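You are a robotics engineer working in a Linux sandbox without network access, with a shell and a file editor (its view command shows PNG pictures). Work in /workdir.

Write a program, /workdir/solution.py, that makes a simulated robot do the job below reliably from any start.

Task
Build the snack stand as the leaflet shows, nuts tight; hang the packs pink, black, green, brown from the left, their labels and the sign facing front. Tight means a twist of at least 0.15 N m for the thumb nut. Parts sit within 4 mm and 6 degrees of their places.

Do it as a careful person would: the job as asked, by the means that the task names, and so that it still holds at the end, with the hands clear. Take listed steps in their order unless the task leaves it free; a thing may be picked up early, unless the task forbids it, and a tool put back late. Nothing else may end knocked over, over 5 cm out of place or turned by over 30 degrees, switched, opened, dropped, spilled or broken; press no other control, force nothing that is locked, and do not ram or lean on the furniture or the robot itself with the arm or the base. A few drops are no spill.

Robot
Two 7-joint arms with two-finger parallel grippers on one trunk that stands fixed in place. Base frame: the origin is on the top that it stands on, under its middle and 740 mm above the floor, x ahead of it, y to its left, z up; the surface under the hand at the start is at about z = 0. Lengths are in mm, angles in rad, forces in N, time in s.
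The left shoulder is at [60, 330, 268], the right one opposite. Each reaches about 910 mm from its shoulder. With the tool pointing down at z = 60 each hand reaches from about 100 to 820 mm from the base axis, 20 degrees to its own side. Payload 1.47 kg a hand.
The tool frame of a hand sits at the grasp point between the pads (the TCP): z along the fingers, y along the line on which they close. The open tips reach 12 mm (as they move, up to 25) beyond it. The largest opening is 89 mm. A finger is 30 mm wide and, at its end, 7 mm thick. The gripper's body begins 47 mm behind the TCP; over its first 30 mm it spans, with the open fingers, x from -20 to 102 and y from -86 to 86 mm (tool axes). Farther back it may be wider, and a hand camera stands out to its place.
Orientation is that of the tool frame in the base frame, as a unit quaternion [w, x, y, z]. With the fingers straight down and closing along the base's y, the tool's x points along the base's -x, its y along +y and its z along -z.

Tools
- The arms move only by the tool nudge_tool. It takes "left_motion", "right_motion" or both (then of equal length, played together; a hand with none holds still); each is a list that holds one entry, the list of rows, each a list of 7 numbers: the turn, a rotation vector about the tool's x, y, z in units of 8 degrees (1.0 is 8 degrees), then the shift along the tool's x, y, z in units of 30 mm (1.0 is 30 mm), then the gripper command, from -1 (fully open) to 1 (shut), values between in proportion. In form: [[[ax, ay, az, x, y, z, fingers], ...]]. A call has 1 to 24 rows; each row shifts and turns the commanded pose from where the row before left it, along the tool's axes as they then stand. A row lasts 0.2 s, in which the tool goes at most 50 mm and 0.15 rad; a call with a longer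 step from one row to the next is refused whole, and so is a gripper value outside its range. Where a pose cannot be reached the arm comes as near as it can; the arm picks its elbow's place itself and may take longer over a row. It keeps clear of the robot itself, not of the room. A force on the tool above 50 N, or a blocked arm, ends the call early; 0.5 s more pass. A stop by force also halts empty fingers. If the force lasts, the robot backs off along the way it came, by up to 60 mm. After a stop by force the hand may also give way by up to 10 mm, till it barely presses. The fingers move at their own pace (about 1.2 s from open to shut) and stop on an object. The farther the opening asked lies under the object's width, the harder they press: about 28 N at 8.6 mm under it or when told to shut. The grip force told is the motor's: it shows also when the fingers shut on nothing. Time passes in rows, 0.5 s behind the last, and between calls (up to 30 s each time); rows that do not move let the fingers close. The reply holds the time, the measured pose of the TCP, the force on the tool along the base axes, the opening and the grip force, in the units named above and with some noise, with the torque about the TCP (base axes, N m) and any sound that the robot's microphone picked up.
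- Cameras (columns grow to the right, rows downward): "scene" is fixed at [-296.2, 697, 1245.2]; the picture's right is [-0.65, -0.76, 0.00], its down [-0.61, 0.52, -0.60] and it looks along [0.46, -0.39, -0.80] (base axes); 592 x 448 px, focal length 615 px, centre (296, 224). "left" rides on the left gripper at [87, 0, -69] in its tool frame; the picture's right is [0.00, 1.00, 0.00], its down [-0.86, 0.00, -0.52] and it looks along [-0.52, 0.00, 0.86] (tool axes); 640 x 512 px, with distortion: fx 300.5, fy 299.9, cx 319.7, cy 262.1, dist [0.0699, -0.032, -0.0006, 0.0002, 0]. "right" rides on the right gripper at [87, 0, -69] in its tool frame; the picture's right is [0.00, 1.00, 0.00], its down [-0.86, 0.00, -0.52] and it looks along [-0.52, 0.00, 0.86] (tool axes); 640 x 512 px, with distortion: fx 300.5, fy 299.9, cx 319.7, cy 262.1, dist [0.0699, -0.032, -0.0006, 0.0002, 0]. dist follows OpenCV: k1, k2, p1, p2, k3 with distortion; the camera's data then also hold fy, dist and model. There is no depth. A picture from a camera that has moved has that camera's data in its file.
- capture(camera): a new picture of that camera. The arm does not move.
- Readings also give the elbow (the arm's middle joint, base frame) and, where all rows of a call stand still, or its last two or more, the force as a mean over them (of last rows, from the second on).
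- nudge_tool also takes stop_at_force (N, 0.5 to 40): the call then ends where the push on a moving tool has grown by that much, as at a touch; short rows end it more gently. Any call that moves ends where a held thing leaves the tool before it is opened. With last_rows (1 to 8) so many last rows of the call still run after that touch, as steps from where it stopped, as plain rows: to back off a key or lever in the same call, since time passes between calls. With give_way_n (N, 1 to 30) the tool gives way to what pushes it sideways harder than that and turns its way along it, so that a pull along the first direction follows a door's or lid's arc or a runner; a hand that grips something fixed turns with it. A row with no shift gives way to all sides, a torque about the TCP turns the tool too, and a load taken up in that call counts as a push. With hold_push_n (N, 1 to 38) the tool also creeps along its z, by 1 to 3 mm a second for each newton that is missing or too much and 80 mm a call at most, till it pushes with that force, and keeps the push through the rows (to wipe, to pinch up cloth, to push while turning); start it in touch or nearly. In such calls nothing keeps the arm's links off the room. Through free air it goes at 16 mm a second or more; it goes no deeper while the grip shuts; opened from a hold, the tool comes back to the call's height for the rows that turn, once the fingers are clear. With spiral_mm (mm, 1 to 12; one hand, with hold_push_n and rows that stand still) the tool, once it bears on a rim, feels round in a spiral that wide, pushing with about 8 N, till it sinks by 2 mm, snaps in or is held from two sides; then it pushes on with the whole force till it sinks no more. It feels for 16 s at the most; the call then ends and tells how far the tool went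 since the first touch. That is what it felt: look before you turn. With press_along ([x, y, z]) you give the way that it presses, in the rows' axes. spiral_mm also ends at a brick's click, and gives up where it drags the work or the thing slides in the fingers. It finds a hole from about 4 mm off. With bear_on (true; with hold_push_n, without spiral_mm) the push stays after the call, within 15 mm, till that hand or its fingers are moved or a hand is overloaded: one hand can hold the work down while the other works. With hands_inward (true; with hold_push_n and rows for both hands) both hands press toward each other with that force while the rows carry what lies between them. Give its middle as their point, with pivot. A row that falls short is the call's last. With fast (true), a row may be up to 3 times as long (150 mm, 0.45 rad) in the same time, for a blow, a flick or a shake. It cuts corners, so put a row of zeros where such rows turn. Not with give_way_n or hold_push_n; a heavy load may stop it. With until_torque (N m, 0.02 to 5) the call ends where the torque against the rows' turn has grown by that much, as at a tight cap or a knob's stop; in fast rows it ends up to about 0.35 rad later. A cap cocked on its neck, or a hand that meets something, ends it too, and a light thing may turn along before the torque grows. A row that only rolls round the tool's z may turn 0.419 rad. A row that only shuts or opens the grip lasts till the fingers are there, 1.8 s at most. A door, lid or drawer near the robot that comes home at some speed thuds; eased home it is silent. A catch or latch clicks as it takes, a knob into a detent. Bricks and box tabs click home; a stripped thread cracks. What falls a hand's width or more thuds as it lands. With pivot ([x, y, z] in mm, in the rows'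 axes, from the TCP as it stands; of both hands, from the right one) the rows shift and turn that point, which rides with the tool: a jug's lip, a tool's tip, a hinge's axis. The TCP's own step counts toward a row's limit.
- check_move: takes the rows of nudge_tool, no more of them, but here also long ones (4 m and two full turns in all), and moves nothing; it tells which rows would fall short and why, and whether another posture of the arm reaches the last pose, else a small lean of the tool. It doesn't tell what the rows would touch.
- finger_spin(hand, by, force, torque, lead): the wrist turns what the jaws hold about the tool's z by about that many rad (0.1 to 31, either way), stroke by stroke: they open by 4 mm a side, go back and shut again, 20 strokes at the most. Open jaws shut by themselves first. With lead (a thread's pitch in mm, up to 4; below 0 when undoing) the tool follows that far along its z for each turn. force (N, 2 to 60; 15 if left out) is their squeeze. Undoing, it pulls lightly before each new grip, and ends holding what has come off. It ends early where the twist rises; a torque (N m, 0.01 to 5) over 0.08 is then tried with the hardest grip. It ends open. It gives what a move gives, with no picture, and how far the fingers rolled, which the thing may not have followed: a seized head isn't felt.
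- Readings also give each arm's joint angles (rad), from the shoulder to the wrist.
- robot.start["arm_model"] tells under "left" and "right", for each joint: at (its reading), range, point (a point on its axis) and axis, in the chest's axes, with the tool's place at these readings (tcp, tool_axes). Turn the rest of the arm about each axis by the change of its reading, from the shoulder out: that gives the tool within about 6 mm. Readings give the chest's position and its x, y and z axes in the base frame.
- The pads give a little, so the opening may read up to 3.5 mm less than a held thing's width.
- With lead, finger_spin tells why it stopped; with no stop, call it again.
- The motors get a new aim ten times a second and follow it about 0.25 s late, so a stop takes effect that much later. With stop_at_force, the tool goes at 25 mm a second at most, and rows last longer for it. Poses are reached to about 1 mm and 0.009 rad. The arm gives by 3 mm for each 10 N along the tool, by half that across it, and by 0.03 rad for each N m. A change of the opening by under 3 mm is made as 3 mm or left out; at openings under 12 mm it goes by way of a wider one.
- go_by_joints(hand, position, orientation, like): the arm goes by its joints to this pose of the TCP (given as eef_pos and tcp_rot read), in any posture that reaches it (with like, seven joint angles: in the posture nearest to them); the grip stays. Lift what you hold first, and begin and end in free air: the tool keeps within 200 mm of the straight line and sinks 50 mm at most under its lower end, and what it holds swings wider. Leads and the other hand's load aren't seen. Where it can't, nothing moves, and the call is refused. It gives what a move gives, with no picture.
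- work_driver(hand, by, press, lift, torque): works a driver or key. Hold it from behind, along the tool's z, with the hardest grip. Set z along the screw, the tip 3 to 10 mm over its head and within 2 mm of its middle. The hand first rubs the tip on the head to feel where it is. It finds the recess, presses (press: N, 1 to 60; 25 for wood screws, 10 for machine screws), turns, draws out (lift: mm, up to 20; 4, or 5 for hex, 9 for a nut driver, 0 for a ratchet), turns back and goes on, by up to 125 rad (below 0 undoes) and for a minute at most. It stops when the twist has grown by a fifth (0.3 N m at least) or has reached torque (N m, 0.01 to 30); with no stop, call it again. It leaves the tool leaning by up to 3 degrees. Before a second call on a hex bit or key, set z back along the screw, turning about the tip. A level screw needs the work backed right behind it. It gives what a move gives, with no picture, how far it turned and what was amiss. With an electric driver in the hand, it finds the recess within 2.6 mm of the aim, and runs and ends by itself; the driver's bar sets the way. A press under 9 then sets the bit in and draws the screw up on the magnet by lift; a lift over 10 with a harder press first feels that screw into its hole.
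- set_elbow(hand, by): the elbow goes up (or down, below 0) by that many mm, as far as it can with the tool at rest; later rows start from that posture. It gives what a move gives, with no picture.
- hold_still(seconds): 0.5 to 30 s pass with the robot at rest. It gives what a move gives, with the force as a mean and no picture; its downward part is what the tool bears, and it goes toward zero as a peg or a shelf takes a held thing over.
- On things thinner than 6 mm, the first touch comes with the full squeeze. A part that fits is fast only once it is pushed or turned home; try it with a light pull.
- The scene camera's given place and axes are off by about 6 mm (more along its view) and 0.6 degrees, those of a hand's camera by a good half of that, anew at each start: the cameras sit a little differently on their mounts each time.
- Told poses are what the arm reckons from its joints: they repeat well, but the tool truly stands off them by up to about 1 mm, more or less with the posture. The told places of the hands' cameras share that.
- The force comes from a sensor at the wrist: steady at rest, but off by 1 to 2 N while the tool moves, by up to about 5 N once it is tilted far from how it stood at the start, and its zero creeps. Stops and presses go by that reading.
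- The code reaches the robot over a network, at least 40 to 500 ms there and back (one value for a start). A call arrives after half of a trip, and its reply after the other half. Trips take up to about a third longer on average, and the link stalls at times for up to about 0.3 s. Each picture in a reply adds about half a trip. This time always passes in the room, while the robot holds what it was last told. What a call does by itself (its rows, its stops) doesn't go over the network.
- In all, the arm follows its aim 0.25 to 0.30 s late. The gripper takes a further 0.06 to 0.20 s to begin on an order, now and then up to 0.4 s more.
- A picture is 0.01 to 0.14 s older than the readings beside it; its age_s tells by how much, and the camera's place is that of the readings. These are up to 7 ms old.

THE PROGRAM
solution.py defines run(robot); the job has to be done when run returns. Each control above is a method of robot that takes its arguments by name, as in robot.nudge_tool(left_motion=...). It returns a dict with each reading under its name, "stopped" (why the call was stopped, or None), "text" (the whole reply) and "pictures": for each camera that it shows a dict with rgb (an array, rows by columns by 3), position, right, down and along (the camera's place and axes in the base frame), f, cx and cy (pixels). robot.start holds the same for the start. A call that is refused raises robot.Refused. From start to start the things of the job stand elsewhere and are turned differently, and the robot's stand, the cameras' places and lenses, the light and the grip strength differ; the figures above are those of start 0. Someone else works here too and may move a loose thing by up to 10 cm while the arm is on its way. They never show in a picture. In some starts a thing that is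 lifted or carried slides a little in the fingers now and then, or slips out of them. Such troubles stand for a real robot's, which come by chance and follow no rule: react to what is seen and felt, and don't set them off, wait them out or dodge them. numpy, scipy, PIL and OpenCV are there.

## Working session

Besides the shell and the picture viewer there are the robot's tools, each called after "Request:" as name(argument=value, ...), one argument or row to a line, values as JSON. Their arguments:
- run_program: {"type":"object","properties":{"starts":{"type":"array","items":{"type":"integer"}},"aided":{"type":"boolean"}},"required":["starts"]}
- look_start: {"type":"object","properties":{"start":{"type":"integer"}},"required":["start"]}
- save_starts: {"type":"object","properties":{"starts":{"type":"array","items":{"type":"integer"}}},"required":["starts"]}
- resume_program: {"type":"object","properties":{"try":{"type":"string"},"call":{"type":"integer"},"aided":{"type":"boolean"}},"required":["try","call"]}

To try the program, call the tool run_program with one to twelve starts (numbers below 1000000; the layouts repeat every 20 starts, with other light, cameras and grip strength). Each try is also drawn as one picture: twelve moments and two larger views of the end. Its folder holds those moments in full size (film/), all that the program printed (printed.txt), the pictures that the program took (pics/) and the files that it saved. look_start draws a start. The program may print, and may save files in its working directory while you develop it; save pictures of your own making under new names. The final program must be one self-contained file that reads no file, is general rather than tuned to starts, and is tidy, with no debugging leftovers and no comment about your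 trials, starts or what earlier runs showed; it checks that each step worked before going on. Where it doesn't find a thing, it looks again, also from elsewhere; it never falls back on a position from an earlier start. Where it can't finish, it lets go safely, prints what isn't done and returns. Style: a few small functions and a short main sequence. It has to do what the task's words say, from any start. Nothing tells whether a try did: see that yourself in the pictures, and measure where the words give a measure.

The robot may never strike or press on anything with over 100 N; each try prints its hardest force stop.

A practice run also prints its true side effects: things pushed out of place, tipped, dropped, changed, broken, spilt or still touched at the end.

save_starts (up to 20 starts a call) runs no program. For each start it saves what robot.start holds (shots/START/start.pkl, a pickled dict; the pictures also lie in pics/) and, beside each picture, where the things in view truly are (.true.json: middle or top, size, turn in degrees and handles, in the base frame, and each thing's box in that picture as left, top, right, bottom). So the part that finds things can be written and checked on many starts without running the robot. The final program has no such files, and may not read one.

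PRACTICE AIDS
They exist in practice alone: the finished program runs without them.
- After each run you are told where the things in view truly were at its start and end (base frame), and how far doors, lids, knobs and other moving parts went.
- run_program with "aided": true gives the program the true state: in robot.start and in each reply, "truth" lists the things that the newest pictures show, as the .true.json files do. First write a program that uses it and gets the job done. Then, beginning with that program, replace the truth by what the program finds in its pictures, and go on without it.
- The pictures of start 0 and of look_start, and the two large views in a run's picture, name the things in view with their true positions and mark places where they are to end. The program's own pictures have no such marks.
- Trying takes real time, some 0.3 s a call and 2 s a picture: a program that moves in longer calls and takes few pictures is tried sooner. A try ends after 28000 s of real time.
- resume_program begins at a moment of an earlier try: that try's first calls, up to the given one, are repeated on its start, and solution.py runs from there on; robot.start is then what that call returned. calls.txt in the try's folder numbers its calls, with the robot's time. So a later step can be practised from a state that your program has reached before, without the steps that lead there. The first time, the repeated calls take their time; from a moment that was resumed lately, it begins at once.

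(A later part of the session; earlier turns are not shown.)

```bash
cd /workdir && cat src/i_job.py
```

```text
# ---------------------------------------------------------------- the job

STANDING = (2.5, 1.5, 0.3, 0.05, 0.5, 0.4)
POST_GRASPS = [(abs(wrap(yaw)) / 200, 16.0, grasp_at((0, 0, 143), 16, yaw, pitch) @ shift(z=-back)) for yaw in range(0, 360, 30)
               for pitch, back in ((0, 0), (-15, 0), (15, 0), (-30, 0), (-45, 0), (-45, 5))]
NUT_GRASPS = pinches(6, (3.5, 5.5), 25.6, range(0, 360, 20), range(-36, 37, 12)) + [
    (4.0, 25.6, grasp_at(6 * Z, 25.6, yaw, pitch * side) @ shift(aside * side, 0, depth))  # to its rim, and from there
    for yaw in range(0, 360, 20) for side in (1, -1) for pitch, aside, depth in ((135, -12, 1.5), (45, 0, -0.7))]
HOOK_GRASPS = (pinches(24, (7, 6.5), 16.6, (0, 180), range(-135, 136, 15))
               + pinches(23, (8, 7.5), 14.6, (90, -90), range(-135, 136, 15), [7.9]))
HOOK_WAYS = [shift(z=2 + 3 * (lie[2, 2] > 0.5)) @ lie for lie in HOOK_LIES]
NUT_WAYS = dither(shift(z=2), 7, 7, 9) + [flat(2 * Z, yaw) @ ON_RIM for yaw in range(0, 180, 30)]
PACK_WAYS = [flat(136.5 * Z, yaw) for yaw in range(-45, 46, 15)]
PACK_GRASPS = [(0.5 + side / 2 + (7 - depth) / 2, 3.0,
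                shift(0, 25 * side, -depth) @ turn(X, -lean * side) @ grasp_at((0, 0, 0), 3, yaw))
               for side in (1, -1) for lean in range(0, 41, 5) for yaw in (90, -90) for depth in (7, 3, -1)]
PACK_LIES = [[way @ shift(-90, 0, 17) @ turn(Y, tilt) @ inv(POUCH) for tilt in (94, 82)] for way in BOTH_WAYS]
POUCH_GRASPS = [(abs(up) / 20, 89 - SPARE, POUCH @ turn(Z, yaw) @ grasp_at((side * high, 0, up), 89, 0, side * pitch))
                for up in (5, -10, 25) for yaw in (0, 180) for side in (1, -1)
                for pitch, high in ((45, 3), (55, 1), (70, -2), (90, -6), (110, -2))]


class Job:
    """The two arms and all that stands around them."""

    def __init__(self, robot):
        self.base = Part("base", BASE, [20], (380, 470), BOTH_WAYS)
        self.board = Part("parts board", BOARD, [4], (240, 320), [way @ turn(Z, 90) @ shift(112) for way in BOTH_WAYS])
        self.rail = Part("rail", RAIL, [30], (360, 470), [shift(0, y, 14) @ way for y in (0, -20, 20) for way in BOTH_WAYS])
        self.sign = Part("sign", SIGN, [85], (250, 440), dither(shift(z=5), 0, 15, 7), (15, 15, 0.1, 0.01, 3, 5))
        self.leaflet = Part("leaflet", LEAFLET, [10], (400, 650), [shift(x, y, 6) @ turn(Y, 30) for x in (-95, -70)
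                                                                   for y in (-60, -40, -20, 0)], (20, 20, 1, 1, 2, 3))
        self.posts = [Part("post", POST, grasps=POST_GRASPS) for _ in SOCKETS]
        self.nuts = [Part("thumb nut", NUT, [12], (16, 40), NUT_WAYS, (6, 6, 3, 8, 8, 1), NUT_GRASPS) for _ in HOLES]
        self.hooks = [Part("hook", HOOK, [10, 20, 30], (8, 38), HOOK_WAYS, (8, 8, 8, 15, 15, 15), HOOK_GRASPS)
                      for _ in NOTCHES]
        self.packs = [Part(paint + " pack", pack_shape(paint), [143], (55, 100), PACK_WAYS, (8, 8, 1, 1, 1, 8), PACK_GRASPS)
                      for paint in PACK_PAINTS]
        self.side_wall = Thing("side wall", [(None, [box(-500, 900, -400, 0, 0, 1200)])])
        self.clutter = Thing("clutter", [(None, [box(130, 680, -700, 700, -300, 0)])], shift(z=202))
        self.walls = Thing("walls", WALLS, np.eye(4))
        self.room = [self.walls, self.side_wall, self.clutter, self.base, self.board, self.rail, self.sign,
                     self.leaflet, *self.posts, *self.nuts, *self.hooks, *self.packs]
        self.parts = [*self.posts, self.rail, *self.nuts, *self.hooks, *self.packs, self.sign]
        self.letdowns, self.surveys, self.troubles, reading = [], 0, (Failed, robot.Refused), dict(robot.start)
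        self.left, self.right = self.arms = [Arm(robot, side, reading, self.room) for side in ("left", "right")]
        self.left.other, self.right.other = self.right, self.left
        self.side_wall.rest = shift(y=wall_foot(Picture(reading["pictures"]["right"], self.right.pose[:3, 3], 89, MOUNT)))


def lettering(sign, pictures):
    """How strongly print shows on the sign's front, in the picture that has the best view of it."""
    row, found = apply(sign.rest, [[(-2, y, z) for z in range(52, 75, 3)] for y in range(-90, 91)]), []
    for picture in pictures:
        pixels = picture.pixels(row)
        if apply(inv(sign.rest), picture.pose[:3, 3])[0] < -50 and sample(mask_of(picture, "orange"), pixels)[..., 1].all():
            bright = sample(picture.even, pixels).mean((1, 2))
            found.append(np.std(bright[5:] - bright[:-5]) / bright.mean())
    return max(found, default=np.inf)


def search(job, parts):
    """Takes one set of pictures of the table after the other till each of the parts has a place. Gives the last set."""
    for _ in range(4):
        job.surveys += 1
        pictures = overview(job.left, 25 * job.surveys - 25) + overview(job.right, 25 * job.surveys - 25)
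        parts = [part for part in parts if not part.fitted and not part.spot(pictures) and part.rest is None]
        if not parts:
            return pictures
    raise Failed(f"the {parts[0].name} is not to be seen")


def tray_views(job, pictures):
    """Close pictures of the packs, wherever the wide ones show their paints."""
    for turned in (0, 50, -30, 90):
        spots = [spot[:3, 3] for pack in job.packs if not pack.fitted for spot in pack.spots(pictures)
                 if spot[1, 3] < job.base.rest[1, 3] - 230]
        if spots:
            middle = np.mean(spots, 0) + 130 * Z
            yield look(job.right, middle, 280 + turned, 40, turned + np.array([180, 0, 150, 30, -150, -30]))
        pictures = overview(job.right, turned + 15)
        yield pictures


def spot_fallen(job, pack, pictures):
    """Takes a pack's pose from the pictures if they show it lying. Its pouch is likelier on the side of its last place."""
    fits = [best_fit(pack, [spot @ lie for lie in lies], pictures, (2, 8, 8, 8, 5, 3), POUCH)
            for spot in blobs(pictures, "lit " + pack.shape[0][0], [10, 28], pack.lengths) for lies in PACK_LIES
            if norm((spot - pack.rest)[:2, 3]) < 350 and clearance([job.base, job.sign], spot[None, :, 3])[0] > 15]
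    pose, score = max(fits + [(pack.rest, 0.0)], key=lambda found: found[1] - norm(((found[0] - pack.rest) @ POUCH)[:2, 3]) / 1000)
    note(pack.name, "fallen", pose, score)
    if score > 0.48:
        pack.rest = pose @ turn(Z, np.degrees(np.arctan(pose[2, 1] / pose[2, 0])))
    return score > 0.48


def find_packs(job, pictures):
    """Finds the loose packs, standing or fallen. One that is not to be seen keeps its place, if it has one."""
    missing, views = [pack for pack in job.packs if not pack.fitted], tray_views(job, pictures)
    while missing and (pictures := next(views, None)) is not None:
        missing = [pack for pack in missing if not pack.spot(pictures, 0.6)
                   and (pack.rest is None or not spot_fallen(job, pack, pictures))]
    park(job.right)
    if any(pack.rest is None for pack in missing):
        raise Failed("a pack is not to be seen")


def survey(job):
    """Finds the parts on the table. What is already built goes with the base, and what has two like faces keeps its front."""
    before, job.clutter.rest = job.base.rest, shift(z=202)
    fronts = {part: part.rest for part in (job.sign, *job.packs) if part.rest is not None}
    pictures = search(job, (job.base, job.board, job.rail, job.sign, job.leaflet))
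    if job.sign not in fronts and lettering(job.sign, pictures) < 0.06:
        job.sign.rest = job.sign.rest @ turn(Z, 180)
    if before is not None and norm((job.base.rest - before)[:3, 3]) > 5:
        for part in (part for part in job.parts if part.fitted):
            part.rest = job.base.rest @ inv(before) @ part.rest
    for post, stand in zip(job.posts, POST_STANDS):
        post.rest = post.rest if post.fitted else job.board.rest @ stand
    round_up(job, pictures)
    find_packs(job, pictures[-3:])
    for part in (part for part, pose in fronts.items() if pose[:3, 1] @ part.rest[:3, 1] < 0):
        part.rest = part.rest @ turn(Z, 180)
    job.clutter.rest = shift(z=58)


# ---------------------------------------------------------------- posts, rail and sign

def set_post(job, post, place):
    arm, socket = job.left, Part("socket", SOCKET)
    socket.rest = job.base.rest @ place
    if not post.grips:
        post.check(look(arm, apply(post.rest, (0, 0, 170)), 200, 25, (-90, 0, 90)), (2, 2, 0.5, 1, 1, 0.1))
        goals = [flat(socket.rest[:3, 3] + 15 * Z, yaw) for yaw in sorted(range(-180, 180, 30), key=abs)]
        if not (plan := plan_grasp(arm, post, goals)):
            raise Failed("there is no room to grasp the post")
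        grasp, width, post.goal = plan
        take(post, {arm: grasp}, width, 32, (1, 1, 0.3, 0.5, 0.5, 0.1))
        carry(post, shift(z=70) @ post.pose, 8)
    bring(post, [shift(z=30) @ post.goal @ turn(Z, yaw) for yaw in (0, -30, 30)], shift(z=-75))
    carry(post, shift(z=-30) @ post.pose, 5, stop_at_force=5)
    socket.check(regard(arm, post), (3, 3, 0.1, 0.1, 0.1, 0.1))
    goal = enter(post, dither(flat(socket.rest[:3, 3] - 7 * Z, yaw_of(post.pose)), 0.8, 0.8), 7)
    press_home(post, shift(z=-23) @ goal, 8)
    let_go(post, 30)
    verify(post, flat(socket.rest[:3, 3] - 30 * Z), [arm], (1, 1, 1, 0.5, 0.5, 0.1), (4, 4, 3, 3, 3, 9))


def lift_long(job, part, seat, height, width):
    """Takes the rail or the sign in both hands, the right way round, and holds it just behind and over its seat."""
    sides = np.sign(seat[1, 1]) * np.array([1, -1])
    grasps = {arm: grasp_at((0, 95 * side, height), width, -90 * side) for arm, side in zip(job.arms, sides)}
    aside, slack = seat @ shift(32, 0, 34), (3, 3, 0.3, 0.03, 2, 1)
    if not part.grips:
        raised = shift(z=215 - part.rest[2, 3]) @ part.rest
        if part.rest[1, 1] * seat[1, 1] > 0:
            take(part, grasps, width, 14, slack, [inv(part.rest) @ pose for pose in (raised, aside)])
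        else:
            take(part, {job.left: grasps[job.left]}, width, 14, slack, [inv(part.rest) @ raised])
        carry(part, shift(z=32) @ part.pose, 4)
        carry(part, shift(z=215 - part.pose[2, 3]) @ part.pose)
    if len(part.grips) == 1:
        free = next(arm for arm in job.arms if arm not in part.grips)
        park(free)
        meeting = shift(30, 0, 30) @ aside
        bring(part, [meeting], inv(meeting) @ seat)
        regard(free.other, part, [free.other.capture()] + look(free, part.middle, 300, 45, (0, 180, 30, -30, 150, -150), 1))
        park(free)
        carry(part, meeting)
        take(part, {free: grasps[free]}, width, 14, slack, [inv(meeting) @ seat])
    carry(part, shift(z=max(0, (aside - part.pose)[2, 3])) @ part.pose)
    carry(part, aside)


def bridge(job, part, seat, half, depth, marks, step):
    """Lowers a long part by that depth into a seat at each of its ends, the left one first. Gives its pose there.

    For each hand, a mark is a part that shows where the seat is, the seat's point on it and how far that part may be off."""
    def spanning(left, right, at, side):
        along = unit(left - right) * facing
        back = unit(np.cross(along, Z))
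        return frame(np.c_[back, along, np.cross(back, along)], at - side * facing * half * along)

    def near(point, x, y):
        return [pose[:3, 3] for pose in dither(frame(seat[:3, :3], point), x, y, 21)]

    facing, views, rims = np.sign(seat[1, 1]), regard_together(part), []
    for arm, (mark, point, slack) in zip(job.arms, marks):
        mark.check(views[arm], slack)
        rims.append(apply(mark.rest, point))
    for k, (arm, side) in enumerate(zip(job.arms, (1, -1))):
        end = (0, side * facing * half, 0)
        rims[k] = np.r_[(rims[k] + apply(actual(part), end) - apply(actual(part, arm), end))[:2], seat[2, 3] + depth]
    (left, right), inward = rims, 0 if step[1] else 3
    note("rims", left, right, norm(left - right))
    slanted = [spanning(left, right + 9 * Z, end - 7 * Z, 1) @ shift(y=-inward * facing) for end in near(left, *step)]
    goal = enter(part, slanted, 7)
    left = apply(goal, (0, facing * half, -9))
    goal = enter(part, [spanning(left, end - 7 * Z, end - 7 * Z, -1) for end in near(right, step[0], 1.0)], 7)
    seat = flat(np.r_[goal[:2, 3], seat[2, 3]], yaw_of(goal))
    carry(part, shift(z=depth - 16) @ seat, 2, stop_at_force=8)
    press_home(part, seat, 8)
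    return seat


def set_rail(job, rail):
    seat = job.base.rest @ shift(22.5, 0, 178)
    lift_long(job, rail, seat, 16.5, 5.8)
    posts = sorted(job.posts, key=lambda post: -post.rest[1, 3])
    marks = [(post, (0, 0, 193), (1.5, 1.5, 0.2, 0.7, 0.7, 0.1)) for post in posts]
    seat = bridge(job, rail, seat, 190, 21, marks, (1.2, 1.2))
    let_go(rail, 20)
    verify(rail, seat, job.arms, (2, 2, 2, 0.5, 2, 0.5), (4, 4, 3, 1, 6, 2))


def set_sign(job, sign):
    """Sets the sign in the clips, leaning on their backs. Once there it stays: the loose stand would come up with it."""
    seat = job.rail.rest @ SLOT
    if sign.grips or norm((sign.rest - seat)[:3, 3]) > 20:
        park(*(arm for arm in job.arms if not sign.grips))
        lift_long(job, sign, seat, 72, 4)
        ends = [apply(SLOT, (0, 161 * side * np.sign(seat[1, 1]), 22)) for side in (1, -1)]
        seat = bridge(job, sign, seat, 161, 22, [(job.rail, end, STANDING) for end in ends], (0.6, 0))
        carry(sign, sign.pose @ turn(Y, 3), 2, stop_at_force=4)
        let_go(sign, 20)
    verify(sign, seat @ turn(Y, 1.5), job.arms, (0.2, 1, 0.2, 0.03, 2, 0.05), (4, 4, 3, 1, 6, 2))
```

```bash
cd /workdir && cat src/j_small.py src/k_main.py
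```

```text
# ---------------------------------------------------------------- nuts and hooks

TIGHT = 0.2  # N m: the twist that is asked for, with a margin for the sensor


def settle(job, part):
    """Sets a small part down on what lies right under it: pictures tell its height less well than its place."""
    gaps = []
    for ground in (job.walls, job.board, job.base):
        points, (low, high) = apply(inv(ground.rest) @ part.rest, part.balls()[:, None, :3]), ground.bounds.swapaxes(0, 1)
        gaps += list((points - high)[((points > low) & (points < high))[..., :2].all(-1), 2])
    part.rest = shift(z=-min((gap for gap in gaps if abs(gap) < 3.8), default=0)) @ part.rest


def sightings(job, model, pictures, near, reach):
    """The scores and poses at which the pictures show a small part like the model, within that reach of a place."""
    seeds, found = [], []
    for spot in model.spots(pictures) + model.spots(pictures, 0.3):
        if norm(spot[:2, 3] - near[:2]) < reach and all(norm(spot[:3, 3] - seed) > 7 for seed in seeds):
            seeds.append(spot[:3, 3])
            levels = [0] + [top - 2 for ground, top in ((job.base, 22), (job.board, 30))
                            if ground.distance(seeds[-1] + top * Z) < 8]
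            guesses = [shift(z=level) @ spot @ way for level in levels for way in model.ways]
            pose, score = best_fit(model, guesses, pictures, model.slack)
            depth, across, _ = apply(inv(job.leaflet.rest) @ pose, model.core)
            if score > 0.2 and -8 < apply(pose, model.core)[2] < 70 and (depth < -12 or abs(across) > 215):
                found.append((score, pose))
    return found


def round_up(job, pictures, near=np.zeros(3), reach=np.inf):
    """Gives the loose nuts and hooks, the likeliest first, the places at which the pictures show them within that reach."""
    def rank(entry):
        middle = apply(entry[1], kind[0].core)
        letdowns = sum(norm(middle - place) < 15 for place in job.letdowns)
        return job.board.distance(middle, 999.0) / 2000 + letdowns / 4 - entry[0]

    for kind in (job.nuts, job.hooks):
        loose = [part for part in kind if not part.fitted]
        found = sightings(job, kind[0], pictures, near, reach + 15) if loose else []
        found += [(min(part.score, 0.5), part.rest) for part in loose
                  if part.rest is not None and norm(part.middle - near) > reach]
        found.sort(key=lambda entry: -entry[0])
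        middles = [apply(pose, kind[0].core) for _, pose in found]
        found = [(score, pose) for k, (score, pose) in enumerate(found)
                 if all(norm(middles[k] - other) > (13 if score >= 0.5 else 22) for other in middles[:k])]
        for part, (part.score, part.rest) in zip(loose, sorted(found, key=rank) + 4 * [(0.0, None)]):
            if part.rest is not None:
                settle(job, part)
                note("round up", part.name, part.middle.round(), part.rest, part.score)


def inspect(job, kind):
    """Looks at the likeliest loose part of a kind from close by, or for it anew. Gives those that it could measure."""
    first = next(part for part in kind if not part.fitted)
    for attempt in range(6):
        if first.rest is not None:
            near = first.middle
            round_up(job, look(job.left, near, yaws=np.array(AROUND) + 25 * attempt, count=3), near, 60)
            if measured := [part for part in kind if not part.fitted and part.score > 0.55]:
                return measured
            job.letdowns.append(near)
        if first.rest is None or attempt % 2:
            round_up(job, overview(job.left, 40 * attempt) + (overview(job.right, 40 * attempt) if attempt else []))
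    raise Failed(f"a {first.name} is not to be found")


def offer(part, goal):
    """Carries a part to just beside its goal, where the camera sees both. Gives the picture."""
    (arm, grip), = part.grips.items()
    poses = approach(goal @ inv(grip))
    if not any(arm.travel(frame(at=-aside * unit(poses[0][:3, 0] * (1, 1, 0))) @ poses[0], poses) for aside in (25, 12, 0)):
        raise Failed(f"there is no free way for the {part.name}")
    return regard(arm, part)


def choose(job, measured, seats, lies):
    """One of the measured parts and a plan for it: to a seat, else onto the posts' block, to be taken anew from there."""
    small = job.nuts + job.hooks + [job.walls]
    for skew, aim, part in itertools.product((0, 7, -7, 14, -14), ("seat", "upright", "lying", "as it is"), measured):
        stops = [job.board.rest @ shift(z=30) @ lie for lie in lies]
        stops = [stop for stop in stops if clearance(small, placed(stop, part.balls()), [part]).min() > 3]
        lying = [stop for stop in stops if (abs(stop[2, 2]) < 0.1 if part in job.nuts else stop[1, 2] > 0.8)]
        goals = {"seat": seats if skew == 0 else [], "upright": [stop for stop in stops if stop[2, 2] > 0.9],
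                 "lying": lying if part.middle[2] < 33 or part.rest[1, 2] < 0.7 else [],
                 "as it is": [stop for stop in stops if part.fitted and stop[:3, 2] @ part.rest[:3, 2] > 0.9]}[aim]
        if goals and (plan := plan_grasp(job.left, part, goals, skew)):
            note("plan", aim, skew, plan[1], part.rest @ plan[0], plan[2] @ plan[0])
            return part, aim == "seat", skew, plan
    job.letdowns += [part.middle for part in measured]
    raise Failed(f"there is no room to grasp a {measured[0].name}")


def fetch(job, part, kind, seats, lies):
    """Takes a part that sits amiss, or a loose one of its kind, so that it can go to one of the seats: then its goal.

    A nut's faces look alike, so one that was set down on the way keeps the pose that it was given."""
    arm = job.left
    park(job.right)
    for stops in range(4):
        measured = [part] if part.fitted or stops and kind is job.nuts else inspect(job, kind)
        arm.grip(part.grasps[0][1] + SPARE)
        chosen, direct, skew, (grasp, width, part.goal) = choose(job, measured, seats, lies)
        part.rest, chosen.rest = chosen.rest, part.rest
        take(part, {arm: grasp @ turn(Z, skew)}, width, width + SPARE, (2, 2, 0.1, 1, 1, 3))
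        part.grips[arm] = inv(grasp)
        carry(part, shift(z=24) @ part.pose, 4)
        arm.move(shift(z=max(30, 115 - arm.aim[2, 3])) @ arm.aim)
        if direct:
            return
        offer(part, part.goal)
        carry(part, shift(z=15) @ part.goal)
        lower(part, part.goal, 2.5)
        let_go(part, width + SPARE)
    raise Failed(f"the {part.name} can't be turned as needed")


def set_nut(job, nut, hole):
    """Sets a nut on the stud in a hole of the rail, down to where the thread begins. One that sinks past it is upside down."""
    if nut.fitted and nut.middle[2] < job.rail.rest[2, 3] + 17:
        nut.rest = flat(nut.middle - 6 * Z) @ OVERTURNED
    if not nut.grips:
        fetch(job, nut, job.nuts, [job.rail.rest @ hole @ flat(14 * Z, yaw) for yaw in range(0, 360, 20)], NUT_LIES)
    pictures = offer(nut, nut.goal)
    job.rail.check(pictures, STANDING)
    post, _ = fit(Thing("post", [("any", [STUD])]), job.rail.rest @ hole @ shift(z=-172), pictures,
                  (0.5, 0.5, 0.1, 0.01, 0.01, 0.01), reaches=(4, 2.5, 2), spacing=1.5)
    seat = enter(nut, dither(flat(apply(post, (0, 0, 186)), yaw_of(nut.goal)), 0.9, 0.9), 9)
    let_go(nut, 36)
    verify(nut, seat, [job.left], (1, 1, 3, 2, 2, 0.1))


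def run_down(arm):
    """Turns the nut in the hand down in short strokes, for the rail leaves little room, and gives the twist reached.

    Each stroke presses down, so that the loose post doesn't turn along."""
    def tool(angle, press=0.0):
        return shift(z=-press) @ start @ turn(Z, angle)

    def reach_back(angle):
        arm.grip(33)
        arm.move(tool(angle))

    start, most = arm.aim, 0.0
    stroke = [(tool(-23), 0), (tool(-23, 4), 0), (tool(0, 4), 0), (tool(23, 4), 0),
              (tool(23), 0), (tool(23), 33), (tool(0), 33), (tool(-23), 33)]
    reach_back(-23)
    for _ in range(25):
        if play({arm: 3 * stroke}, until_torque=0.12):
            reach_back(-23)
            zero = arm.torque[2]
            play({arm: stroke[:2]})
            for angle in range(-19, 23, 4):
                arm.move(tool(angle, 4))
                if (most := max(most, arm.torque[2] - zero)) > 1.4 * TIGHT:
                    break
            arm.move(shift(z=4) @ arm.aim)
            if most > TIGHT:
                break
            reach_back(-23)
    reach_back(0)
    return most


def tighten(job, nut, hole):
    plate = job.rail.rest @ hole @ shift(z=8)
    arm = job.left if plate[1, 3] > job.rail.rest[1, 3] else job.right
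    park(arm.other)
    grasp = grasp_at(np.r_[nut.rest[:2, 3], plate[2, 3] + 5], 26, yaw_of(plate) - 90 * np.sign(hole[1, 3]))
    take(nut, {arm: inv(nut.rest) @ grasp}, 25.6, 36, (2, 2, 0.3, 0.1, 0.1, 0.1), [turn(Z, 23), turn(Z, -23)])
    nut.grips = {}
    most = run_down(arm)
    note("twist", most)
    arm.narrowest = -np.inf
    arm.move(shift(z=60) @ arm.aim, 12)
    verify(nut, flat(np.r_[nut.rest[:2, 3], plate[2, 3]]), [arm], (1.5, 1.5, 3, 1, 1, 0.1))
    if most <= TIGHT:
        raise Failed("a nut doesn't get tight")


def set_hook(job, hook, notch):
    """Sets a hook astride the rail beside its notch, then into the notch."""
    if not hook.grips:
        fetch(job, hook, job.hooks, [job.rail.rest @ notch], HOOK_LIES)
    job.rail.check(offer(hook, job.rail.rest @ notch), STANDING)
    beside = shift(0, -7 * np.sign(notch[1, 3]), 6)
    astride = enter(hook, dither(job.rail.rest @ notch @ beside @ shift(z=4), 1, 0, 7), 15) @ shift(z=-4)
    feel_height(hook, astride)
    carry(hook, shift(z=3) @ hook.pose)
    enter(hook, [goal for y in (0, 0.5) for goal in dither(astride @ inv(beside) @ shift(y=y), 0, 1, 7)], 6)
    let_go(hook, 24)
    verify(hook, job.rail.rest @ notch, [job.left], (1.5, 2, 2, 3, 3, 3), (3, 3, 3, 6, 8, 8))


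# ---------------------------------------------------------------- packs

HOVERING = np.array([-84, 0, 59])
THREADING = ((-62, 0, 14), (-50, 0, 14), (-39, 0, 8), (-25.5, 0, 8))
HANGING = np.array([-25.5, 0, 2.7])


def watch(job, pack, hook):
    """Measures a pack in the right hand and its hook with the left hand's camera, from behind the stand if it gets there."""
    yaws = np.array((-150, -135, 180, -120) if job.right.aim[1, 3] < pack.pose[1, 3] else (165, 180, -165, -150, -135))
    behind = yaws if job.rail.rest[0, 0] > 0 else 180 - yaws
    job.left.grip(14)
    pictures = regard(job.right, pack, look(job.left, pack.pose[:3, 3], 290, 55, np.r_[behind, 180 - behind], 1))
    with contextlib.suppress(Failed):  # from the front, the pack hides the hook
        hook.check(pictures, (2, 1, 0.5, 1, 2, 3))


def plan_rescue(job, pack):
    """A plan to stand a lying pack where one stood before or on the bare table under it, else to lay it in better reach."""
    places = [other.origin[:3, 3] for other in job.packs if other.origin is not None and other.origin[2, 2] > 0.9]
    places += [np.r_[apply(pack.rest, -60 * Z)[:2], 132.5]] if pack.rest[2, 3] < 18 else []
    upright = [flat(place, yaw) for yaw in sorted(range(-180, 180, 30), key=abs) for place in places]
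    lying = [flat(place - 115 * Z, yaw) @ turn(Y, 82) @ inv(POUCH) @ way
             for yaw in (90, 60, 120, 30, 0) for place in places for way in BOTH_WAYS]
    for goals in (upright, lying):
        goals = [goal for goal in goals if clearance(job.room[3:], placed(goal, pack.balls()), [pack]).min() > 8]
        if goals and (plan := plan_grasp(job.right, pack, goals, rise=80, grasps=POUCH_GRASPS)):
            note("stand up", pack.rest @ plan[0], plan[2], plan[2] @ plan[0])
            return plan
    raise Failed(f"there is no room to stand the {pack.name} up")


def stand_up(job, pack):
    """Takes a lying pack by the sides of its soft pouch, as deep as the tray lets the fingers, and sets it down as planned."""
    arm = job.right
    if not pack.grips:
        grasp, _, pack.goal = plan_rescue(job, pack)
        high, *_, there = approach(pack.rest @ grasp)
        pack.misses.append(there)
        arm.grip(89)
        if not arm.travel(high, [there, shift(z=80) @ there]):
            raise Failed(f"the right hand can't reach the {pack.name}")
        arm.move(there, 3, stop_at_force=4)
        pack.origin, pack.grips[arm], arm.narrowest = pack.rest, inv(arm.here) @ pack.rest, 8
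        play({arm: 2 * [(arm.aim, 0)]})
        carry(pack, shift(z=80) @ pack.pose, 10)
    above = shift(z=70) @ pack.goal
    bring(pack, [above], *(inv(above) @ shift(z=up) @ pack.goal for up in (0, 125)))
    lower(pack, shift(z=-10) @ pack.goal, 3)
    let_go(pack, 89, 125)
    park(arm)
    survey(job)


def set_pack(job, pack, hook, notch):
    """The right hand threads a pack on a hook, unless it hangs there already."""
    def at(point):
        return frame(job.rail.rest[:3, :3], apply(hook.rest, point))

    arm, hook.rest = job.right, job.rail.rest @ notch
    for _ in range(2):
        if (pack.origin if pack.grips else pack.rest)[2, 2] < 0.7:
            stand_up(job, pack)
    if not pack.grips and norm((pack.rest - at(HANGING))[:3, 3]) > 25:
        park(job.left)
        if not (plan := plan_grasp(arm, pack, [at(HANGING)], rise=165, lead=frame(at=HOVERING - HANGING - 45 * Z))):
            raise Failed(f"there is no room to grasp the {pack.name}")
        take(pack, {arm: plan[0]}, 3.0, 20, (3, 1, 0.3, 0.3, 1, 3), [shift(z=165)])
        carry(pack, shift(z=165) @ pack.pose, 10)
    if pack.grips:
        park(job.left)
        bring(pack, [at(HOVERING)], *(frame(at=point - HOVERING) for point in (THREADING[0], HANGING)))
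        carry(pack, at(THREADING[0]), 5, stop_at_force=3)
        watch(job, pack, hook)
        carry(pack, at(THREADING[0]))
        if any(carry(pack, at(point), 2, stop_at_force=3) for point in THREADING[1:]) \
                or lower(pack, at(HANGING - 8 * Z), 3) < 2:
            for point in (*THREADING[::-1], HOVERING):
                carry(pack, at(point))
            raise Failed(f"the {pack.name} missed its hook")
        let_go(pack, 14)
    verify(pack, at(HANGING), [job.left], (6, 2, 2, 4, 4, 6), (15, 6, 5, 12, 12, 25))


# ---------------------------------------------------------------- the main sequence

def draw_back(arm):
    """Frees a hand that has no proper hold. What is still caught in its fingers is first lowered till it bears."""
    if arm.asked == 0:
        if arm.width > 1.5:
            arm.move(shift(z=min(0, 30 - arm.aim[2, 3])) @ arm.aim, 4, stop_at_force=3)
        arm.narrowest = -np.inf
        arm.grip(max(14, arm.width + SPARE))
    if arm.aim[2, 3] < 400:
        arm.move(shift(z=60) @ arm.aim, 5, stop_at_force=10)


def put_back(part):
    """Takes a held part back to where it came from."""
    if len(part.grips) > 1 and part.origin[:3, 0] @ part.pose[:3, 0] < 0:
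        part.origin = part.origin @ turn(Z, 180)
    above = shift(z=60) @ part.origin
    if len(part.grips) > 1:
        carry(part, shift(z=max(0, (part.pose - above)[2, 3])) @ above)
    else:
        bring(part, [above], inv(above) @ part.origin)
    for arm in part.grips:
        regard(arm, part)
    carry(part, above)
    with contextlib.suppress(Failed):
        enter(part, dither(part.origin, 1, 0, 7), 7)
    lower(part, part.origin, 3)
    let_go(part, max(14, max(arm.width for arm in part.grips) + SPARE))


def recover(job, part, keep):
    """After a mishap: backs the hands off and, unless the part stays in hand, looks where things are now."""
    for arm in job.arms:
        if arm not in part.grips:
            draw_back(arm)
    if part.grips:
        carry(part, shift(z=45) @ part.pose, 4, stop_at_force=12)
    if part.grips and not keep:
        put_back(part)
    if not part.grips:
        park(*job.arms)
        survey(job)


def persist(job, step, part, *arguments):
    """Does a step, and tries it again after a mishap."""
    for attempt in range(6):
        try:
            if attempt:
                recover(job, part, keep=attempt % 3 > 0)
            elif not job.surveys:
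                survey(job)
            return step(job, part, *arguments)
        except job.troubles as trouble:
            print(f"{part.name}: {trouble}")
    raise Failed(f"the {part.name} could not be fitted")


def steps(job):
    yield from ((set_post, post, socket) for post, socket in zip(job.posts, SOCKETS))
    yield set_rail, job.rail
    yield from ((set_nut, nut, hole) for nut, hole in zip(job.nuts, HOLES))
    yield from ((tighten, nut, hole) for nut, hole in zip(job.nuts, HOLES))
    yield from ((set_hook, hook, notch) for hook, notch in zip(job.hooks, NOTCHES))
    yield from ((set_pack, *trio) for trio in zip(job.packs, job.hooks, NOTCHES))
    yield set_sign, job.sign


def withdraw(job):
    """Sets down what a hand still holds, and takes the hands away."""
    for part in (part for part in job.parts if part.grips):
        with contextlib.suppress(*job.troubles):
            put_back(part)
    for arm in job.arms:
        with contextlib.suppress(*job.troubles):
            draw_back(arm)
            park(arm)


def run(robot):
    job = Job(robot)
    to_do = list(steps(job))
    try:
        while to_do:
            persist(job, *to_do[0])
            del to_do[0]
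    except Exception as trouble:
        print(f"Stopped: {trouble}. Not done:", ", ".join(f"{step.__name__} ({part.name})" for step, part, *_ in to_do))
    withdraw(job)
```

```bash
cd /workdir && cat src/a_geom.py src/b_cam.py src/c_world.py
```

```text
"""Builds the snack stand: posts, rail, thumb nuts, hooks, packs and sign.

The hand cameras find each part by fitting its outline to the pictures. The arms travel by their joints through free
air and come to a part in straight moves that stop at a touch. Each step is checked, and done again after a mishap.
"""
import contextlib
import itertools

import cv2
import numpy as np
from numpy.linalg import inv
from scipy.optimize import least_squares
from scipy.spatial import ConvexHull
from scipy.spatial.distance import cdist
from scipy.spatial.transform import Rotation

X, Y, Z = np.eye(3)


# ---------------------------------------------------------------- poses (4 x 4, mm)

def frame(rot=np.eye(3), at=(0, 0, 0)):
    pose = np.eye(4)
    pose[:3, :3], pose[:3, 3] = rot, at
    return pose


def shift(x=0.0, y=0.0, z=0.0):
    return frame(at=(x, y, z))


def turn(axis, degrees):
    return frame(Rotation.from_rotvec(np.radians(degrees) * np.asarray(axis, float)).as_matrix())


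def twist(six):
    """The pose for a shift (mm) and a rotation vector (degrees)."""
    return frame(Rotation.from_rotvec(np.radians(six[3:6])).as_matrix(), six[:3])


def untwist(pose):
    return np.r_[pose[:3, 3], np.degrees(Rotation.from_matrix(pose[:3, :3]).as_rotvec())]


def apply(pose, points):
    return np.asarray(points, float) @ pose[:3, :3].T + pose[:3, 3]


def flat(at, yaw=0.0):
    return frame(at=at) @ turn(Z, yaw)


def yaw_of(pose):
    return np.degrees(np.arctan2(pose[1, 0], pose[0, 0]))


def unit(vector):
    return vector / np.maximum(np.linalg.norm(vector, axis=-1, keepdims=True), 1e-9)


def norm(vector):
    return np.linalg.norm(vector, axis=-1)


def wrap(degrees):
    return (degrees + 180) % 360 - 180


DOWN = turn(Y, 180)


def pointing(at, yaw=0.0, pitch=0.0, roll=0.0):
    """A tool pose. At 0, 0, 0 it points down, with its camera on the robot's side."""
    return flat(at, yaw) @ DOWN @ turn(Y, pitch) @ turn(X, roll)


# ---------------------------------------------------------------- pictures

MOUNT = frame(Rotation.from_euler("ZXY", [90, -31.12, 0], degrees=True).as_matrix(), (86.7, 0, -69.2))


def tip_reach(opening):
    """How far the fingertips lie beyond the TCP."""
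    return np.sqrt(55 ** 2 - (opening / 2 - 8.9) ** 2) - 30


class Picture:
    """A picture of a hand camera, with the lens and the place of the hand."""

    def __init__(self, data, tcp, opening, mount, screens=()):
        self.rgb = np.ascontiguousarray(data["rgb"], np.uint8)
        left, _, right = np.linalg.svd(np.c_[data["right"], data["down"], data["along"]])
        self.tool = frame(left @ right @ MOUNT[:3, :3].T, tcp)
        self.pose = self.tool @ mount
        self.opening = opening
        self.focal = np.array([data["f"], data.get("fy", data["f"])])
        self.centre = np.array([data["cx"], data["cy"]])
        self.dist = np.array(data.get("dist", np.zeros(5)), float)
        some = self.rgb.reshape(-1, 3)[::7].astype(np.float32)
        grey = some[(np.ptp(some, axis=1) < 0.3 * some.max(1)) & (np.abs(some.max(1) - 142) < 73)]
        self.even = self.rgb / (np.median(grey, 0) if len(grey) > 500 else np.float32(135))
        self.masks, self.screens = {}, [(None, self.tool, finger_solids(opening)), *screens]

    def distort(self, plane):
        k1, k2, p1, p2, k3 = self.dist
        x, y = plane[..., 0], plane[..., 1]
        r2 = np.minimum(x * x + y * y, 2.2)
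        gain = 1 + r2 * (k1 + r2 * (k2 + r2 * k3))
        return np.stack([x * gain + 2 * p1 * x * y + p2 * (r2 + 2 * x * x),
                         y * gain + p1 * (r2 + 2 * y * y) + 2 * p2 * x * y], -1)

    def pixels(self, points):
        local = (np.asarray(points, float) - self.pose[:3, 3]) @ self.pose[:3, :3]
        return self.distort(local[..., :2] / np.maximum(local[..., 2:], 1.0)) * self.focal + self.centre

    def rays(self, pixels):
        """The directions of these pixels, in the camera's axes."""
        seen = (np.asarray(pixels, float) - self.centre) / self.focal
        plane = seen.copy()
        for _ in range(6):
            plane += seen - self.distort(plane)
        return unit(np.concatenate([plane, np.ones_like(plane[..., :1])], -1))


def sample(image, pixels):
    """The image's values (last axis: its channels) between its pixels."""
    spots = np.asarray(pixels, np.float32).reshape(len(pixels), -1, 2)
    values = cv2.remap(image, spots, None, cv2.INTER_LINEAR, borderMode=cv2.BORDER_REPLICATE)
    return values.reshape(*np.shape(pixels)[:-1], -1)


def find_edges(image, pixels, normals, reach, tint=None):
    """Where the tint (or any colour) changes most steeply along each normal: the offsets (px) and the steps' heights."""
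    offsets = np.arange(-reach - 1.5, reach + 1.51, 0.5)
    along = normals[:, ::-1] * [-1, 1]
    profile = sum(sample(image, (pixels + side * along)[:, None] + offsets[:, None] * normals[:, None])
                  for side in (-1, 0, 1)) / 3
    slope = (profile[:, :-4] + profile[:, 1:-3] - profile[:, 3:-1] - profile[:, 4:]) / 1.3
    slope = 2.5 * norm(slope) if tint is None else slope @ np.asarray(tint, float)
    offsets, rows = offsets[2:-2], np.arange(len(pixels))
    best = (np.tanh(slope) * np.exp(-0.5 * (offsets / reach) ** 2)).argmax(1)
    for _ in range(3):
        best = np.clip(best, 1, len(offsets) - 2)
        before, peak, after = (slope[rows, best + step] for step in (-1, 0, 1))
        found = offsets[best] + 0.5 * np.clip(0.5 * (before - after) / np.minimum(before - 2 * peak + after, -1e-6), -1, 1)
        best = best + np.argmax([before, peak, after], 0) - 1
    return found, peak


# ---------------------------------------------------------------- calibration of a hand camera

FINGER_EDGES = (  # from, to (x, y from the pad, z from the tip), outward, number of points
    ((15.5, 3, -1.9), (15.4, 6, -1.8), Z, 4),
    ((16.4, 6.3, -1.9), (16.6, 6.4, -17.8), Y, 10),
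    ((8.5, 13.3, -18.2), (8.4, 13.55, -38.5), Y, 12),
    ((11.3, 0.73, -0.8), (-11.7, 0.63, -1.2), -Y, 10),
    ((-13.9, 0.64, -4), (-14.3, 0.6, -34.1), -Y, 12),
)


def finger_outline(picture):
    """Points on the fingers' outline (base frame) with their normals in the picture."""
    points, normals = [], []
    for start, end, outward, count in FINGER_EDGES:
        for mirror in ((1, 1, 1), (1, -1, 1)):
            line = (np.linspace(start, end, count) + (0, picture.opening / 2, tip_reach(picture.opening))) * mirror
            pixels = picture.pixels(apply(picture.tool, line))
            normal = unit(pixels[-1] - pixels[0])[::-1] * [-1, 1]
            away = picture.pixels(apply(picture.tool, line[0] + outward * mirror)) - pixels[0]
            points.append(apply(picture.tool, line))
            normals.append(np.tile(normal * np.sign(normal @ away), (count, 1)))
    return np.vstack(points), np.vstack(normals)


def shared_spots(pictures):
    """Rays (camera axes) to spots that two of the pictures share: first, second, ray, ray."""
    sift, found, pairs = cv2.SIFT_create(2000, contrastThreshold=0.02, enable_precise_upscale=True), [], []
    for picture in pictures:
        spots, codes = sift.detectAndCompute(cv2.cvtColor(picture.rgb, cv2.COLOR_RGB2GRAY), None)
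        found.append((picture.rays([spot.pt for spot in spots]), codes))
    for i, j in itertools.combinations(range(len(pictures)), 2):
        one, two = pictures[i].pose, pictures[j].pose
        for best, second in cv2.BFMatcher().knnMatch(found[i][1], found[j][1], 2):
            if best.distance < 0.7 * second.distance:
                a, b = found[i][0][best.queryIdx], found[j][0][best.trainIdx]
                system, gap = np.c_[one[:3, :3] @ a, -two[:3, :3] @ b], two[:3, 3] - one[:3, 3]
                depths = np.linalg.lstsq(system, gap, rcond=None)[0]
                if norm(system @ depths - gap) < 14 and 150 < depths.min() and depths.max() < 800:
                    pairs.append(np.r_[i, j, a, b])
    return np.reshape(pairs, (-1, 8))


def calibrate(finger_pictures, scene_pictures):
    """The camera's place on the hand, from the fingers' outline and from spots seen out of several poses."""
    spots = shared_spots(scene_pictures)
    first, second = spots[:, 0].astype(int), spots[:, 1].astype(int)
    tools = np.array([picture.tool for picture in scene_pictures])

    def mount_all(error):
        for picture in finger_pictures + scene_pictures:
            picture.pose = picture.tool @ MOUNT @ twist(error)

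    def contrast(error):
        mount_all(error)
        total = 0.0
        for picture, (points, normals) in zip(finger_pictures, outlines):
            outer, inner = (sample(picture.even, picture.pixels(points) + side * normals).mean(1) for side in (2, -2))
            total += np.clip(outer - inner, -0.3, 0.3).sum()
        return total

    def misfit(error):
        mount_all(error)
        edges = [(((picture.pixels(points) - target) * normals).sum(1) + error[6]) * weight
                 for picture, (points, normals), (target, weight) in zip(finger_pictures, outlines, targets)]
        poses = tools @ MOUNT @ twist(error)
        a = np.einsum("nij,nj->ni", poses[first, :3, :3], spots[:, 2:5])
        b = np.einsum("nij,nj->ni", poses[second, :3, :3], spots[:, 5:8])
        gap = unit(poses[first, :3, 3] - poses[second, :3, 3])
        skew = (np.cross(a, b) * gap).sum(1) / np.hypot(norm(np.cross(a, gap)), norm(np.cross(b, gap)))
        return np.concatenate(edges + [300 * skew, error / [20, 20, 20, 2, 2, 2, 3]])

    outlines = [finger_outline(picture) for picture in finger_pictures]
    steps = np.arange(-9, 9.1, 1.5)
    error = max((np.r_[x, y, 2 * z, 0, 0, 0, 0] for x in steps for y in steps for z in steps[3:-3]), key=contrast)
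    for reach in (5, 3, 2):
        mount_all(error)
        targets = []
        for picture, (points, normals) in zip(finger_pictures, outlines):
            offsets, step = find_edges(picture.even, picture.pixels(points), normals, reach, (-1.5, -1.5, -1.5))
            targets.append((picture.pixels(points) + offsets[:, None] * normals, np.clip(step, 0, 1)))
        error = least_squares(misfit, error, loss="cauchy", f_scale=reach / 4).x
    mount_all(error)
    return MOUNT @ twist(error)


# ---------------------------------------------------------------- solids and clearance

class Solid:
    """A convex body: its corners, the planes of its faces and its edges."""

    def __init__(self, corners):
        self.corners = np.array(corners, float)
        hull = ConvexHull(self.corners)
        planes, face = np.unique(hull.equations.round(4), axis=0, return_inverse=True)
        pairs = [(i, j) for i, others in enumerate(hull.neighbors) for j in others if face[i] < face[j]]
        self.normals, self.offsets = planes[:, :3], planes[:, 3]
        self.edges = self.corners[[np.intersect1d(*hull.simplices[[i, j]]) for i, j in pairs]]
        self.edge_faces, self.middle = face[np.array(pairs)], self.corners.mean(0)
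        self.radius = norm(self.corners - self.middle).max()

    def entry(self, eye, points):
        """How far along the way from the eye to each point the ray enters the body (1: at the point; inf: never)."""
        height, rate = self.normals @ eye + self.offsets, (points - eye) @ self.normals.T
        crossing = -height / np.where(np.abs(rate) < 1e-9, 1e-9, rate)
        enter, leave = np.where(rate < 0, crossing, 0).max(1), np.where(rate >= 0, crossing, np.inf).min(1)
        return np.where(enter < leave, enter, np.inf)

    def outline(self, eye, spacing):
        """Points about so far apart on the body's outline as the eye sees it, and the outward direction at each."""
        front = (self.normals @ eye + self.offsets > 0)[self.edge_faces]
        edges = self.edges[front[:, 0] != front[:, 1]]
        way = edges[:, 1] - edges[:, 0]
        ends = np.r_[0, np.cumsum(norm(np.cross(way, unit(edges.mean(1) - eye))))]
        count = max(10, int(ends[-1] / spacing))
        index, part = np.divmod(np.interp((np.arange(count) + 0.5) * ends[-1] / count, ends, np.arange(len(ends))), 1)
        index = index.astype(int)
        points = edges[index, 0] + way[index] * part[:, None]
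        outward = unit(np.cross(way[index], points - eye))
        return points, outward * np.sign(((points - self.middle) * outward).sum(1, keepdims=True))


def box(x0, x1, y0, y1, z0, z1):
    return Solid(list(itertools.product((x0, x1), (y0, y1), (z0, z1))))


def rod(start, end, radius, sides=20):
    axis = unit(np.subtract(end, start))
    across = unit(np.cross(axis, X if abs(axis[0]) < 0.7 else Y))
    angles = np.linspace(0, 2 * np.pi, sides, endpoint=False)[:, None]
    ring = radius * (np.cos(angles) * across + np.sin(angles) * np.cross(axis, across))
    return Solid(np.vstack([ring + start, ring + end]))


def lid(solid):
    """The top of a box."""
    low, high = solid.corners.min(0), solid.corners.max(0)
    return box(low[0], high[0], low[1], high[1], high[2], high[2] + 0.1)


def disc(x, y, z, radius):
    return rod((x, y, z - 0.1), (x, y, z), radius)


def joined(*solids):
    return Solid(np.vstack([solid.corners for solid in solids]))


def mirrored(*solids, flip=(1, -1, 1)):
    return [*solids] + [Solid(solid.corners * flip) for solid in solids]


def finger_solids(opening):
    """The fingers, their links and the gripper's body, in the tool frame."""
    gap, tip = opening / 2, tip_reach(opening)
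    root = box(-15, 15, gap + 3, gap + 20, tip - 52, tip - 39)
    return [box(-38, 38, -60, 60, -150, -66)] + mirrored(
        box(-16, 16, gap, gap + 7, tip - 39, tip), box(-11, 11, gap + 7, gap + 13.5, tip - 50, tip - 13),
        joined(root, box(-15, 15, gap + 12, gap + 34, tip - 69, tip - 55)), joined(root, box(-15, 15, 12, 44, -90, -70)))


def hand_balls(opening):
    """The gripper and its camera as balls (x, y, z, radius) in the tool frame."""
    gap, tip = opening / 2, tip_reach(opening)
    swing = np.arcsin((gap - 8.9) / 55)
    side = [(x, gap + y, tip - z, 1.0) for x in (-15, -7.5, 0, 7.5, 15) for y in (1, 6) for z in (1, 7, 14, 24, 37)]
    side += [(x, gap + 9.5, tip - z, 4.0) for x in (-7, 7) for z in (16, 26, 36)]
    side += [(x, gap + y, tip - z, 9.0) for x in (-8, 8) for y, z in ((12, 46), (19, 54), (26, 62))]
    side += [(0, 35 + length * np.sin(swing + lead), length * np.cos(swing + lead) - 92, 7.0)
             for length, lead in ((51, 0.2), (51, 0.42), (39, 0.42))]
    side += [(x, y, -59, 13.0) for x in (-9, 21) for y in (14, 40)]
    side += [(5, 25, -85, 30.0), (2, 18, -120, 38.0), (93, 4, -80, 21.0), (-44, 10, -92, 17.0), (-44, 10, -110, 17.0)]
    middle = [(0, 0, -150, 46.0), (68, 0, -100, 12.0), (50, 0, -115, 12.0)]
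    return np.array(side + [(x, -y, z, r) for x, y, z, r in side] + middle)


def placed(pose, balls):
    return np.c_[apply(pose, balls[:, :3]), balls[:, 3]]


def solids_of(shape):
    return [solid for _, solids in shape for solid in solids]


class Thing:
    """Something in the room: its shape (paints with their solids) and where it rests, or else how hands hold it."""

    def __init__(self, name, shape, pose=None):
        self.name, self.shape, self.rest, self.grips, self.fitted = name, shape, pose, {}, False
        self.solids = solids_of(shape)
        self.bounds = np.array([(solid.corners.min(0), solid.corners.max(0)) for solid in self.solids])

    @property
    def pose(self):
        return next((arm.aim @ grip for arm, grip in self.grips.items()), self.rest)

    def balls(self):
        """Points (radius 0) spread through its solids' boxes."""
        return np.array([point for low, high in self.bounds for point in itertools.product(
            *(np.linspace(a, b, int((b - a) / 14) + 2) for a, b in zip(low, high)), [0.0])])

    def distance(self, points, reach=110.0):
        """How far the points lie from its solids' boxes, up to the reach."""
        local = (self.pose[:3, :3].T @ (points.reshape(-1, 3) - self.pose[:3, 3]).T).astype(np.float32)
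        low, high = self.bounds.astype(np.float32).transpose(1, 2, 0)[..., None]
        near = ((local > low.min(1) - reach) & (local < high.max(1) + reach)).all(0)
        local, gaps = np.compress(near, local, 1)[:, None], np.full(len(near), reach)
        outside = np.maximum(low - local, local - high)
        gaps[near] = (np.sqrt((np.maximum(outside, 0) ** 2).sum(0)) + np.minimum(outside.max(0), 0)).min(0)
        return gaps.reshape(points.shape[:-1])


def clearance(room, balls, ignore=()):
    """The gap between each ball and the nearest of the things that rest in the room."""
    return np.min([thing.distance(balls[..., :3]) for thing in room
                   if thing.rest is not None and not thing.grips and thing not in ignore], 0) - balls[..., 3]


def apart(sets, balls):
    """The least gap between each of some sets of balls and the other balls."""
    gaps = (cdist(sets[..., :3].reshape(-1, 3), balls[:, :3]) - balls[:, 3]).min(1)
    return (gaps.reshape(len(sets), -1) - sets[..., 3]).min(1)


# ---------------------------------------------------------------- arm kinematics

WRIST = 12


def stages(start, end, step, angle=7.0):
    """How many steps of at most so many mm and degrees lead from start to end."""
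    change = untwist(inv(start) @ end)
    return int(max(1, np.ceil(norm(change[:3]) / step), np.ceil(norm(change[3:]) / angle)))


def between(start, end, count):
    """So many poses along the straight way from start (left out) to end."""
    spin, way = untwist(inv(start) @ end)[3:], end[:3, 3] - start[:3, 3]
    return [frame(at=way * k / count) @ start @ twist(np.r_[0, 0, 0, spin * k / count]) for k in range(1, count + 1)]


class Chain:
    """The joints of one arm. All methods work on many postures at once."""

    def __init__(self, model, chest):
        self.zero, self.limits = np.array(model["at"]), np.array(model["range"])
        self.limits[3] += (0.8, -0.06)  # a stretched or a fully folded elbow would swing out sideways
        self.points, self.axes = apply(chest, model["point"]), unit(np.array(model["axis"]) @ chest[:3, :3].T)
        left, _, right = np.linalg.svd(np.array(model["tool_axes"]).T)
        self.tool = chest @ frame(left @ right, model["tcp"])
        self.column = np.array([(*self.points[0][:2], z, 84 if z < 100 else 77) for z in range(0, 271, 30)])

    def forward(self, joints):
        """The tool's poses and the joints' points and axes."""
        rot, at, points, axes = np.tile(np.eye(3), (len(joints), 1, 1)), np.zeros((len(joints), 3)), [], []
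        for point, axis, angles in zip(self.points, self.axes, (joints - self.zero).T[..., None, None]):
            points.append(rot @ point + at)
            axes.append(rot @ axis)
            cross = np.cross(np.eye(3), axis)
            rot = rot @ (np.eye(3) + np.sin(angles) * cross + (1 - np.cos(angles)) * (cross @ cross))
            at = points[-1] - rot @ point
        poses = np.tile(np.eye(4), (len(joints), 1, 1))
        poses[:, :3, :3], poses[:, :3, 3] = rot, at
        return poses @ self.tool, np.stack(points, 1), np.stack(axes, 1)

    def solve(self, pose, joints, steps=8, weights=np.ones(7)):
        """The postures nearest to these that reach the pose, and which of them got there."""
        joints = np.array(joints, float)
        for _ in range(steps):
            tools, points, axes = self.forward(joints)
            error = np.c_[(pose[:3, 3] - tools[:, :3, 3]) / 300,
                          Rotation.from_matrix(pose[:3, :3] @ tools[:, :3, :3].transpose(0, 2, 1)).as_rotvec()]
            if np.abs(error).max() < 2e-3:
                break
            slope = np.concatenate([np.cross(axes, tools[:, None, :3, 3] - points) / 300, axes], 2) * weights[:, None]
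            change = (slope @ np.linalg.solve(slope.transpose(0, 2, 1) @ slope + 1e-3 * np.eye(6), error[..., None]))
            joints += change[..., 0] * weights / np.maximum(1, np.abs(change).max(1) / 0.5)
        return joints, np.abs(error).max(1) < 4e-3

    def slack(self, joints):
        return np.minimum(joints - self.limits[:, 0], self.limits[:, 1] - joints).min(-1)

    def postures(self, pose):
        """Different postures for one pose, within the joints' ranges."""
        way = pose[:3, 3] - 150 * pose[:3, 2] - self.points[0]
        heading = np.arctan2(way[1], way[0]) * np.sign(self.axes[0, 2])
        seeds = [(heading + swing, -0.3, -swing, 2.1, wrist, 1.3, 0)
                 for swing in (0, -0.25, 0.25, -0.5, 0.5, -0.8, 0.8, -1.1, 1.1) for wrist in (0, -1.2, 1.2)]
        joints, reached = self.solve(pose, seeds, 30, np.array([0.15, 1, 1, 1, 1, 1, 1]))
        joints[:, ::2] = np.radians(wrap(np.degrees(joints[:, ::2])))
        joints = joints[reached & (self.slack(joints) > 0.03) & (np.abs(joints[:, 4]) < 2.2) & (joints[:, 5] > 0)]
        return joints[np.unique(np.round(joints / 0.15), axis=0, return_index=True)[1]]

    def balls(self, joints, hand):
        """Balls for the shoulder's housing (first), the links, the wrist (from WRIST on) and the hand."""
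        tools, points, axes = self.forward(joints)
        shoulder, top, elbow, wrist, flange = (points[:, k] for k in (1, 2, 3, 4, 6))
        root = wrist + axes[:, 4] * ((elbow - wrist) * axes[:, 4]).sum(1, keepdims=True)
        outward = np.sign(self.points[0, 1]) * axes
        links = [(shoulder - 75 * outward[:, 1], 58)]
        links += [(shoulder + (top - shoulder) * part, 58) for part in (0.35, 0.65, 0.9)]
        links += [(elbow, 68), (elbow + 65 * outward[:, 3], 56)]
        links += [((elbow + root) / 2 + (wrist - root) * 0.17 + 88 * outward[:, 3], 42)]
        links += [(root + (wrist - root) * part + aside * outward[:, joint], radius) for part, joint, aside, radius in (
            (0.32, 3, 72, 48), (0.31, 3, 0, 52), (0.55, 3, 0, 46), (0.76, 5, 35, 44), (0.97, 5, 52, 42))]
        links += [(wrist, 58), (flange - 80 * tools[:, :3, 2], 50), (flange - 30 * tools[:, :3, 2], 44)]
        arm = np.stack([np.c_[centre, np.full(len(joints), radius)] for centre, radius in links], 1)
        centres = np.einsum("nij,kj->nki", tools[:, :3, :3], hand[:, :3]) + tools[:, None, :3, 3]
        return np.concatenate([arm, np.dstack([centres, np.tile(hand[:, 3], (len(joints), 1))])], 1)
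```

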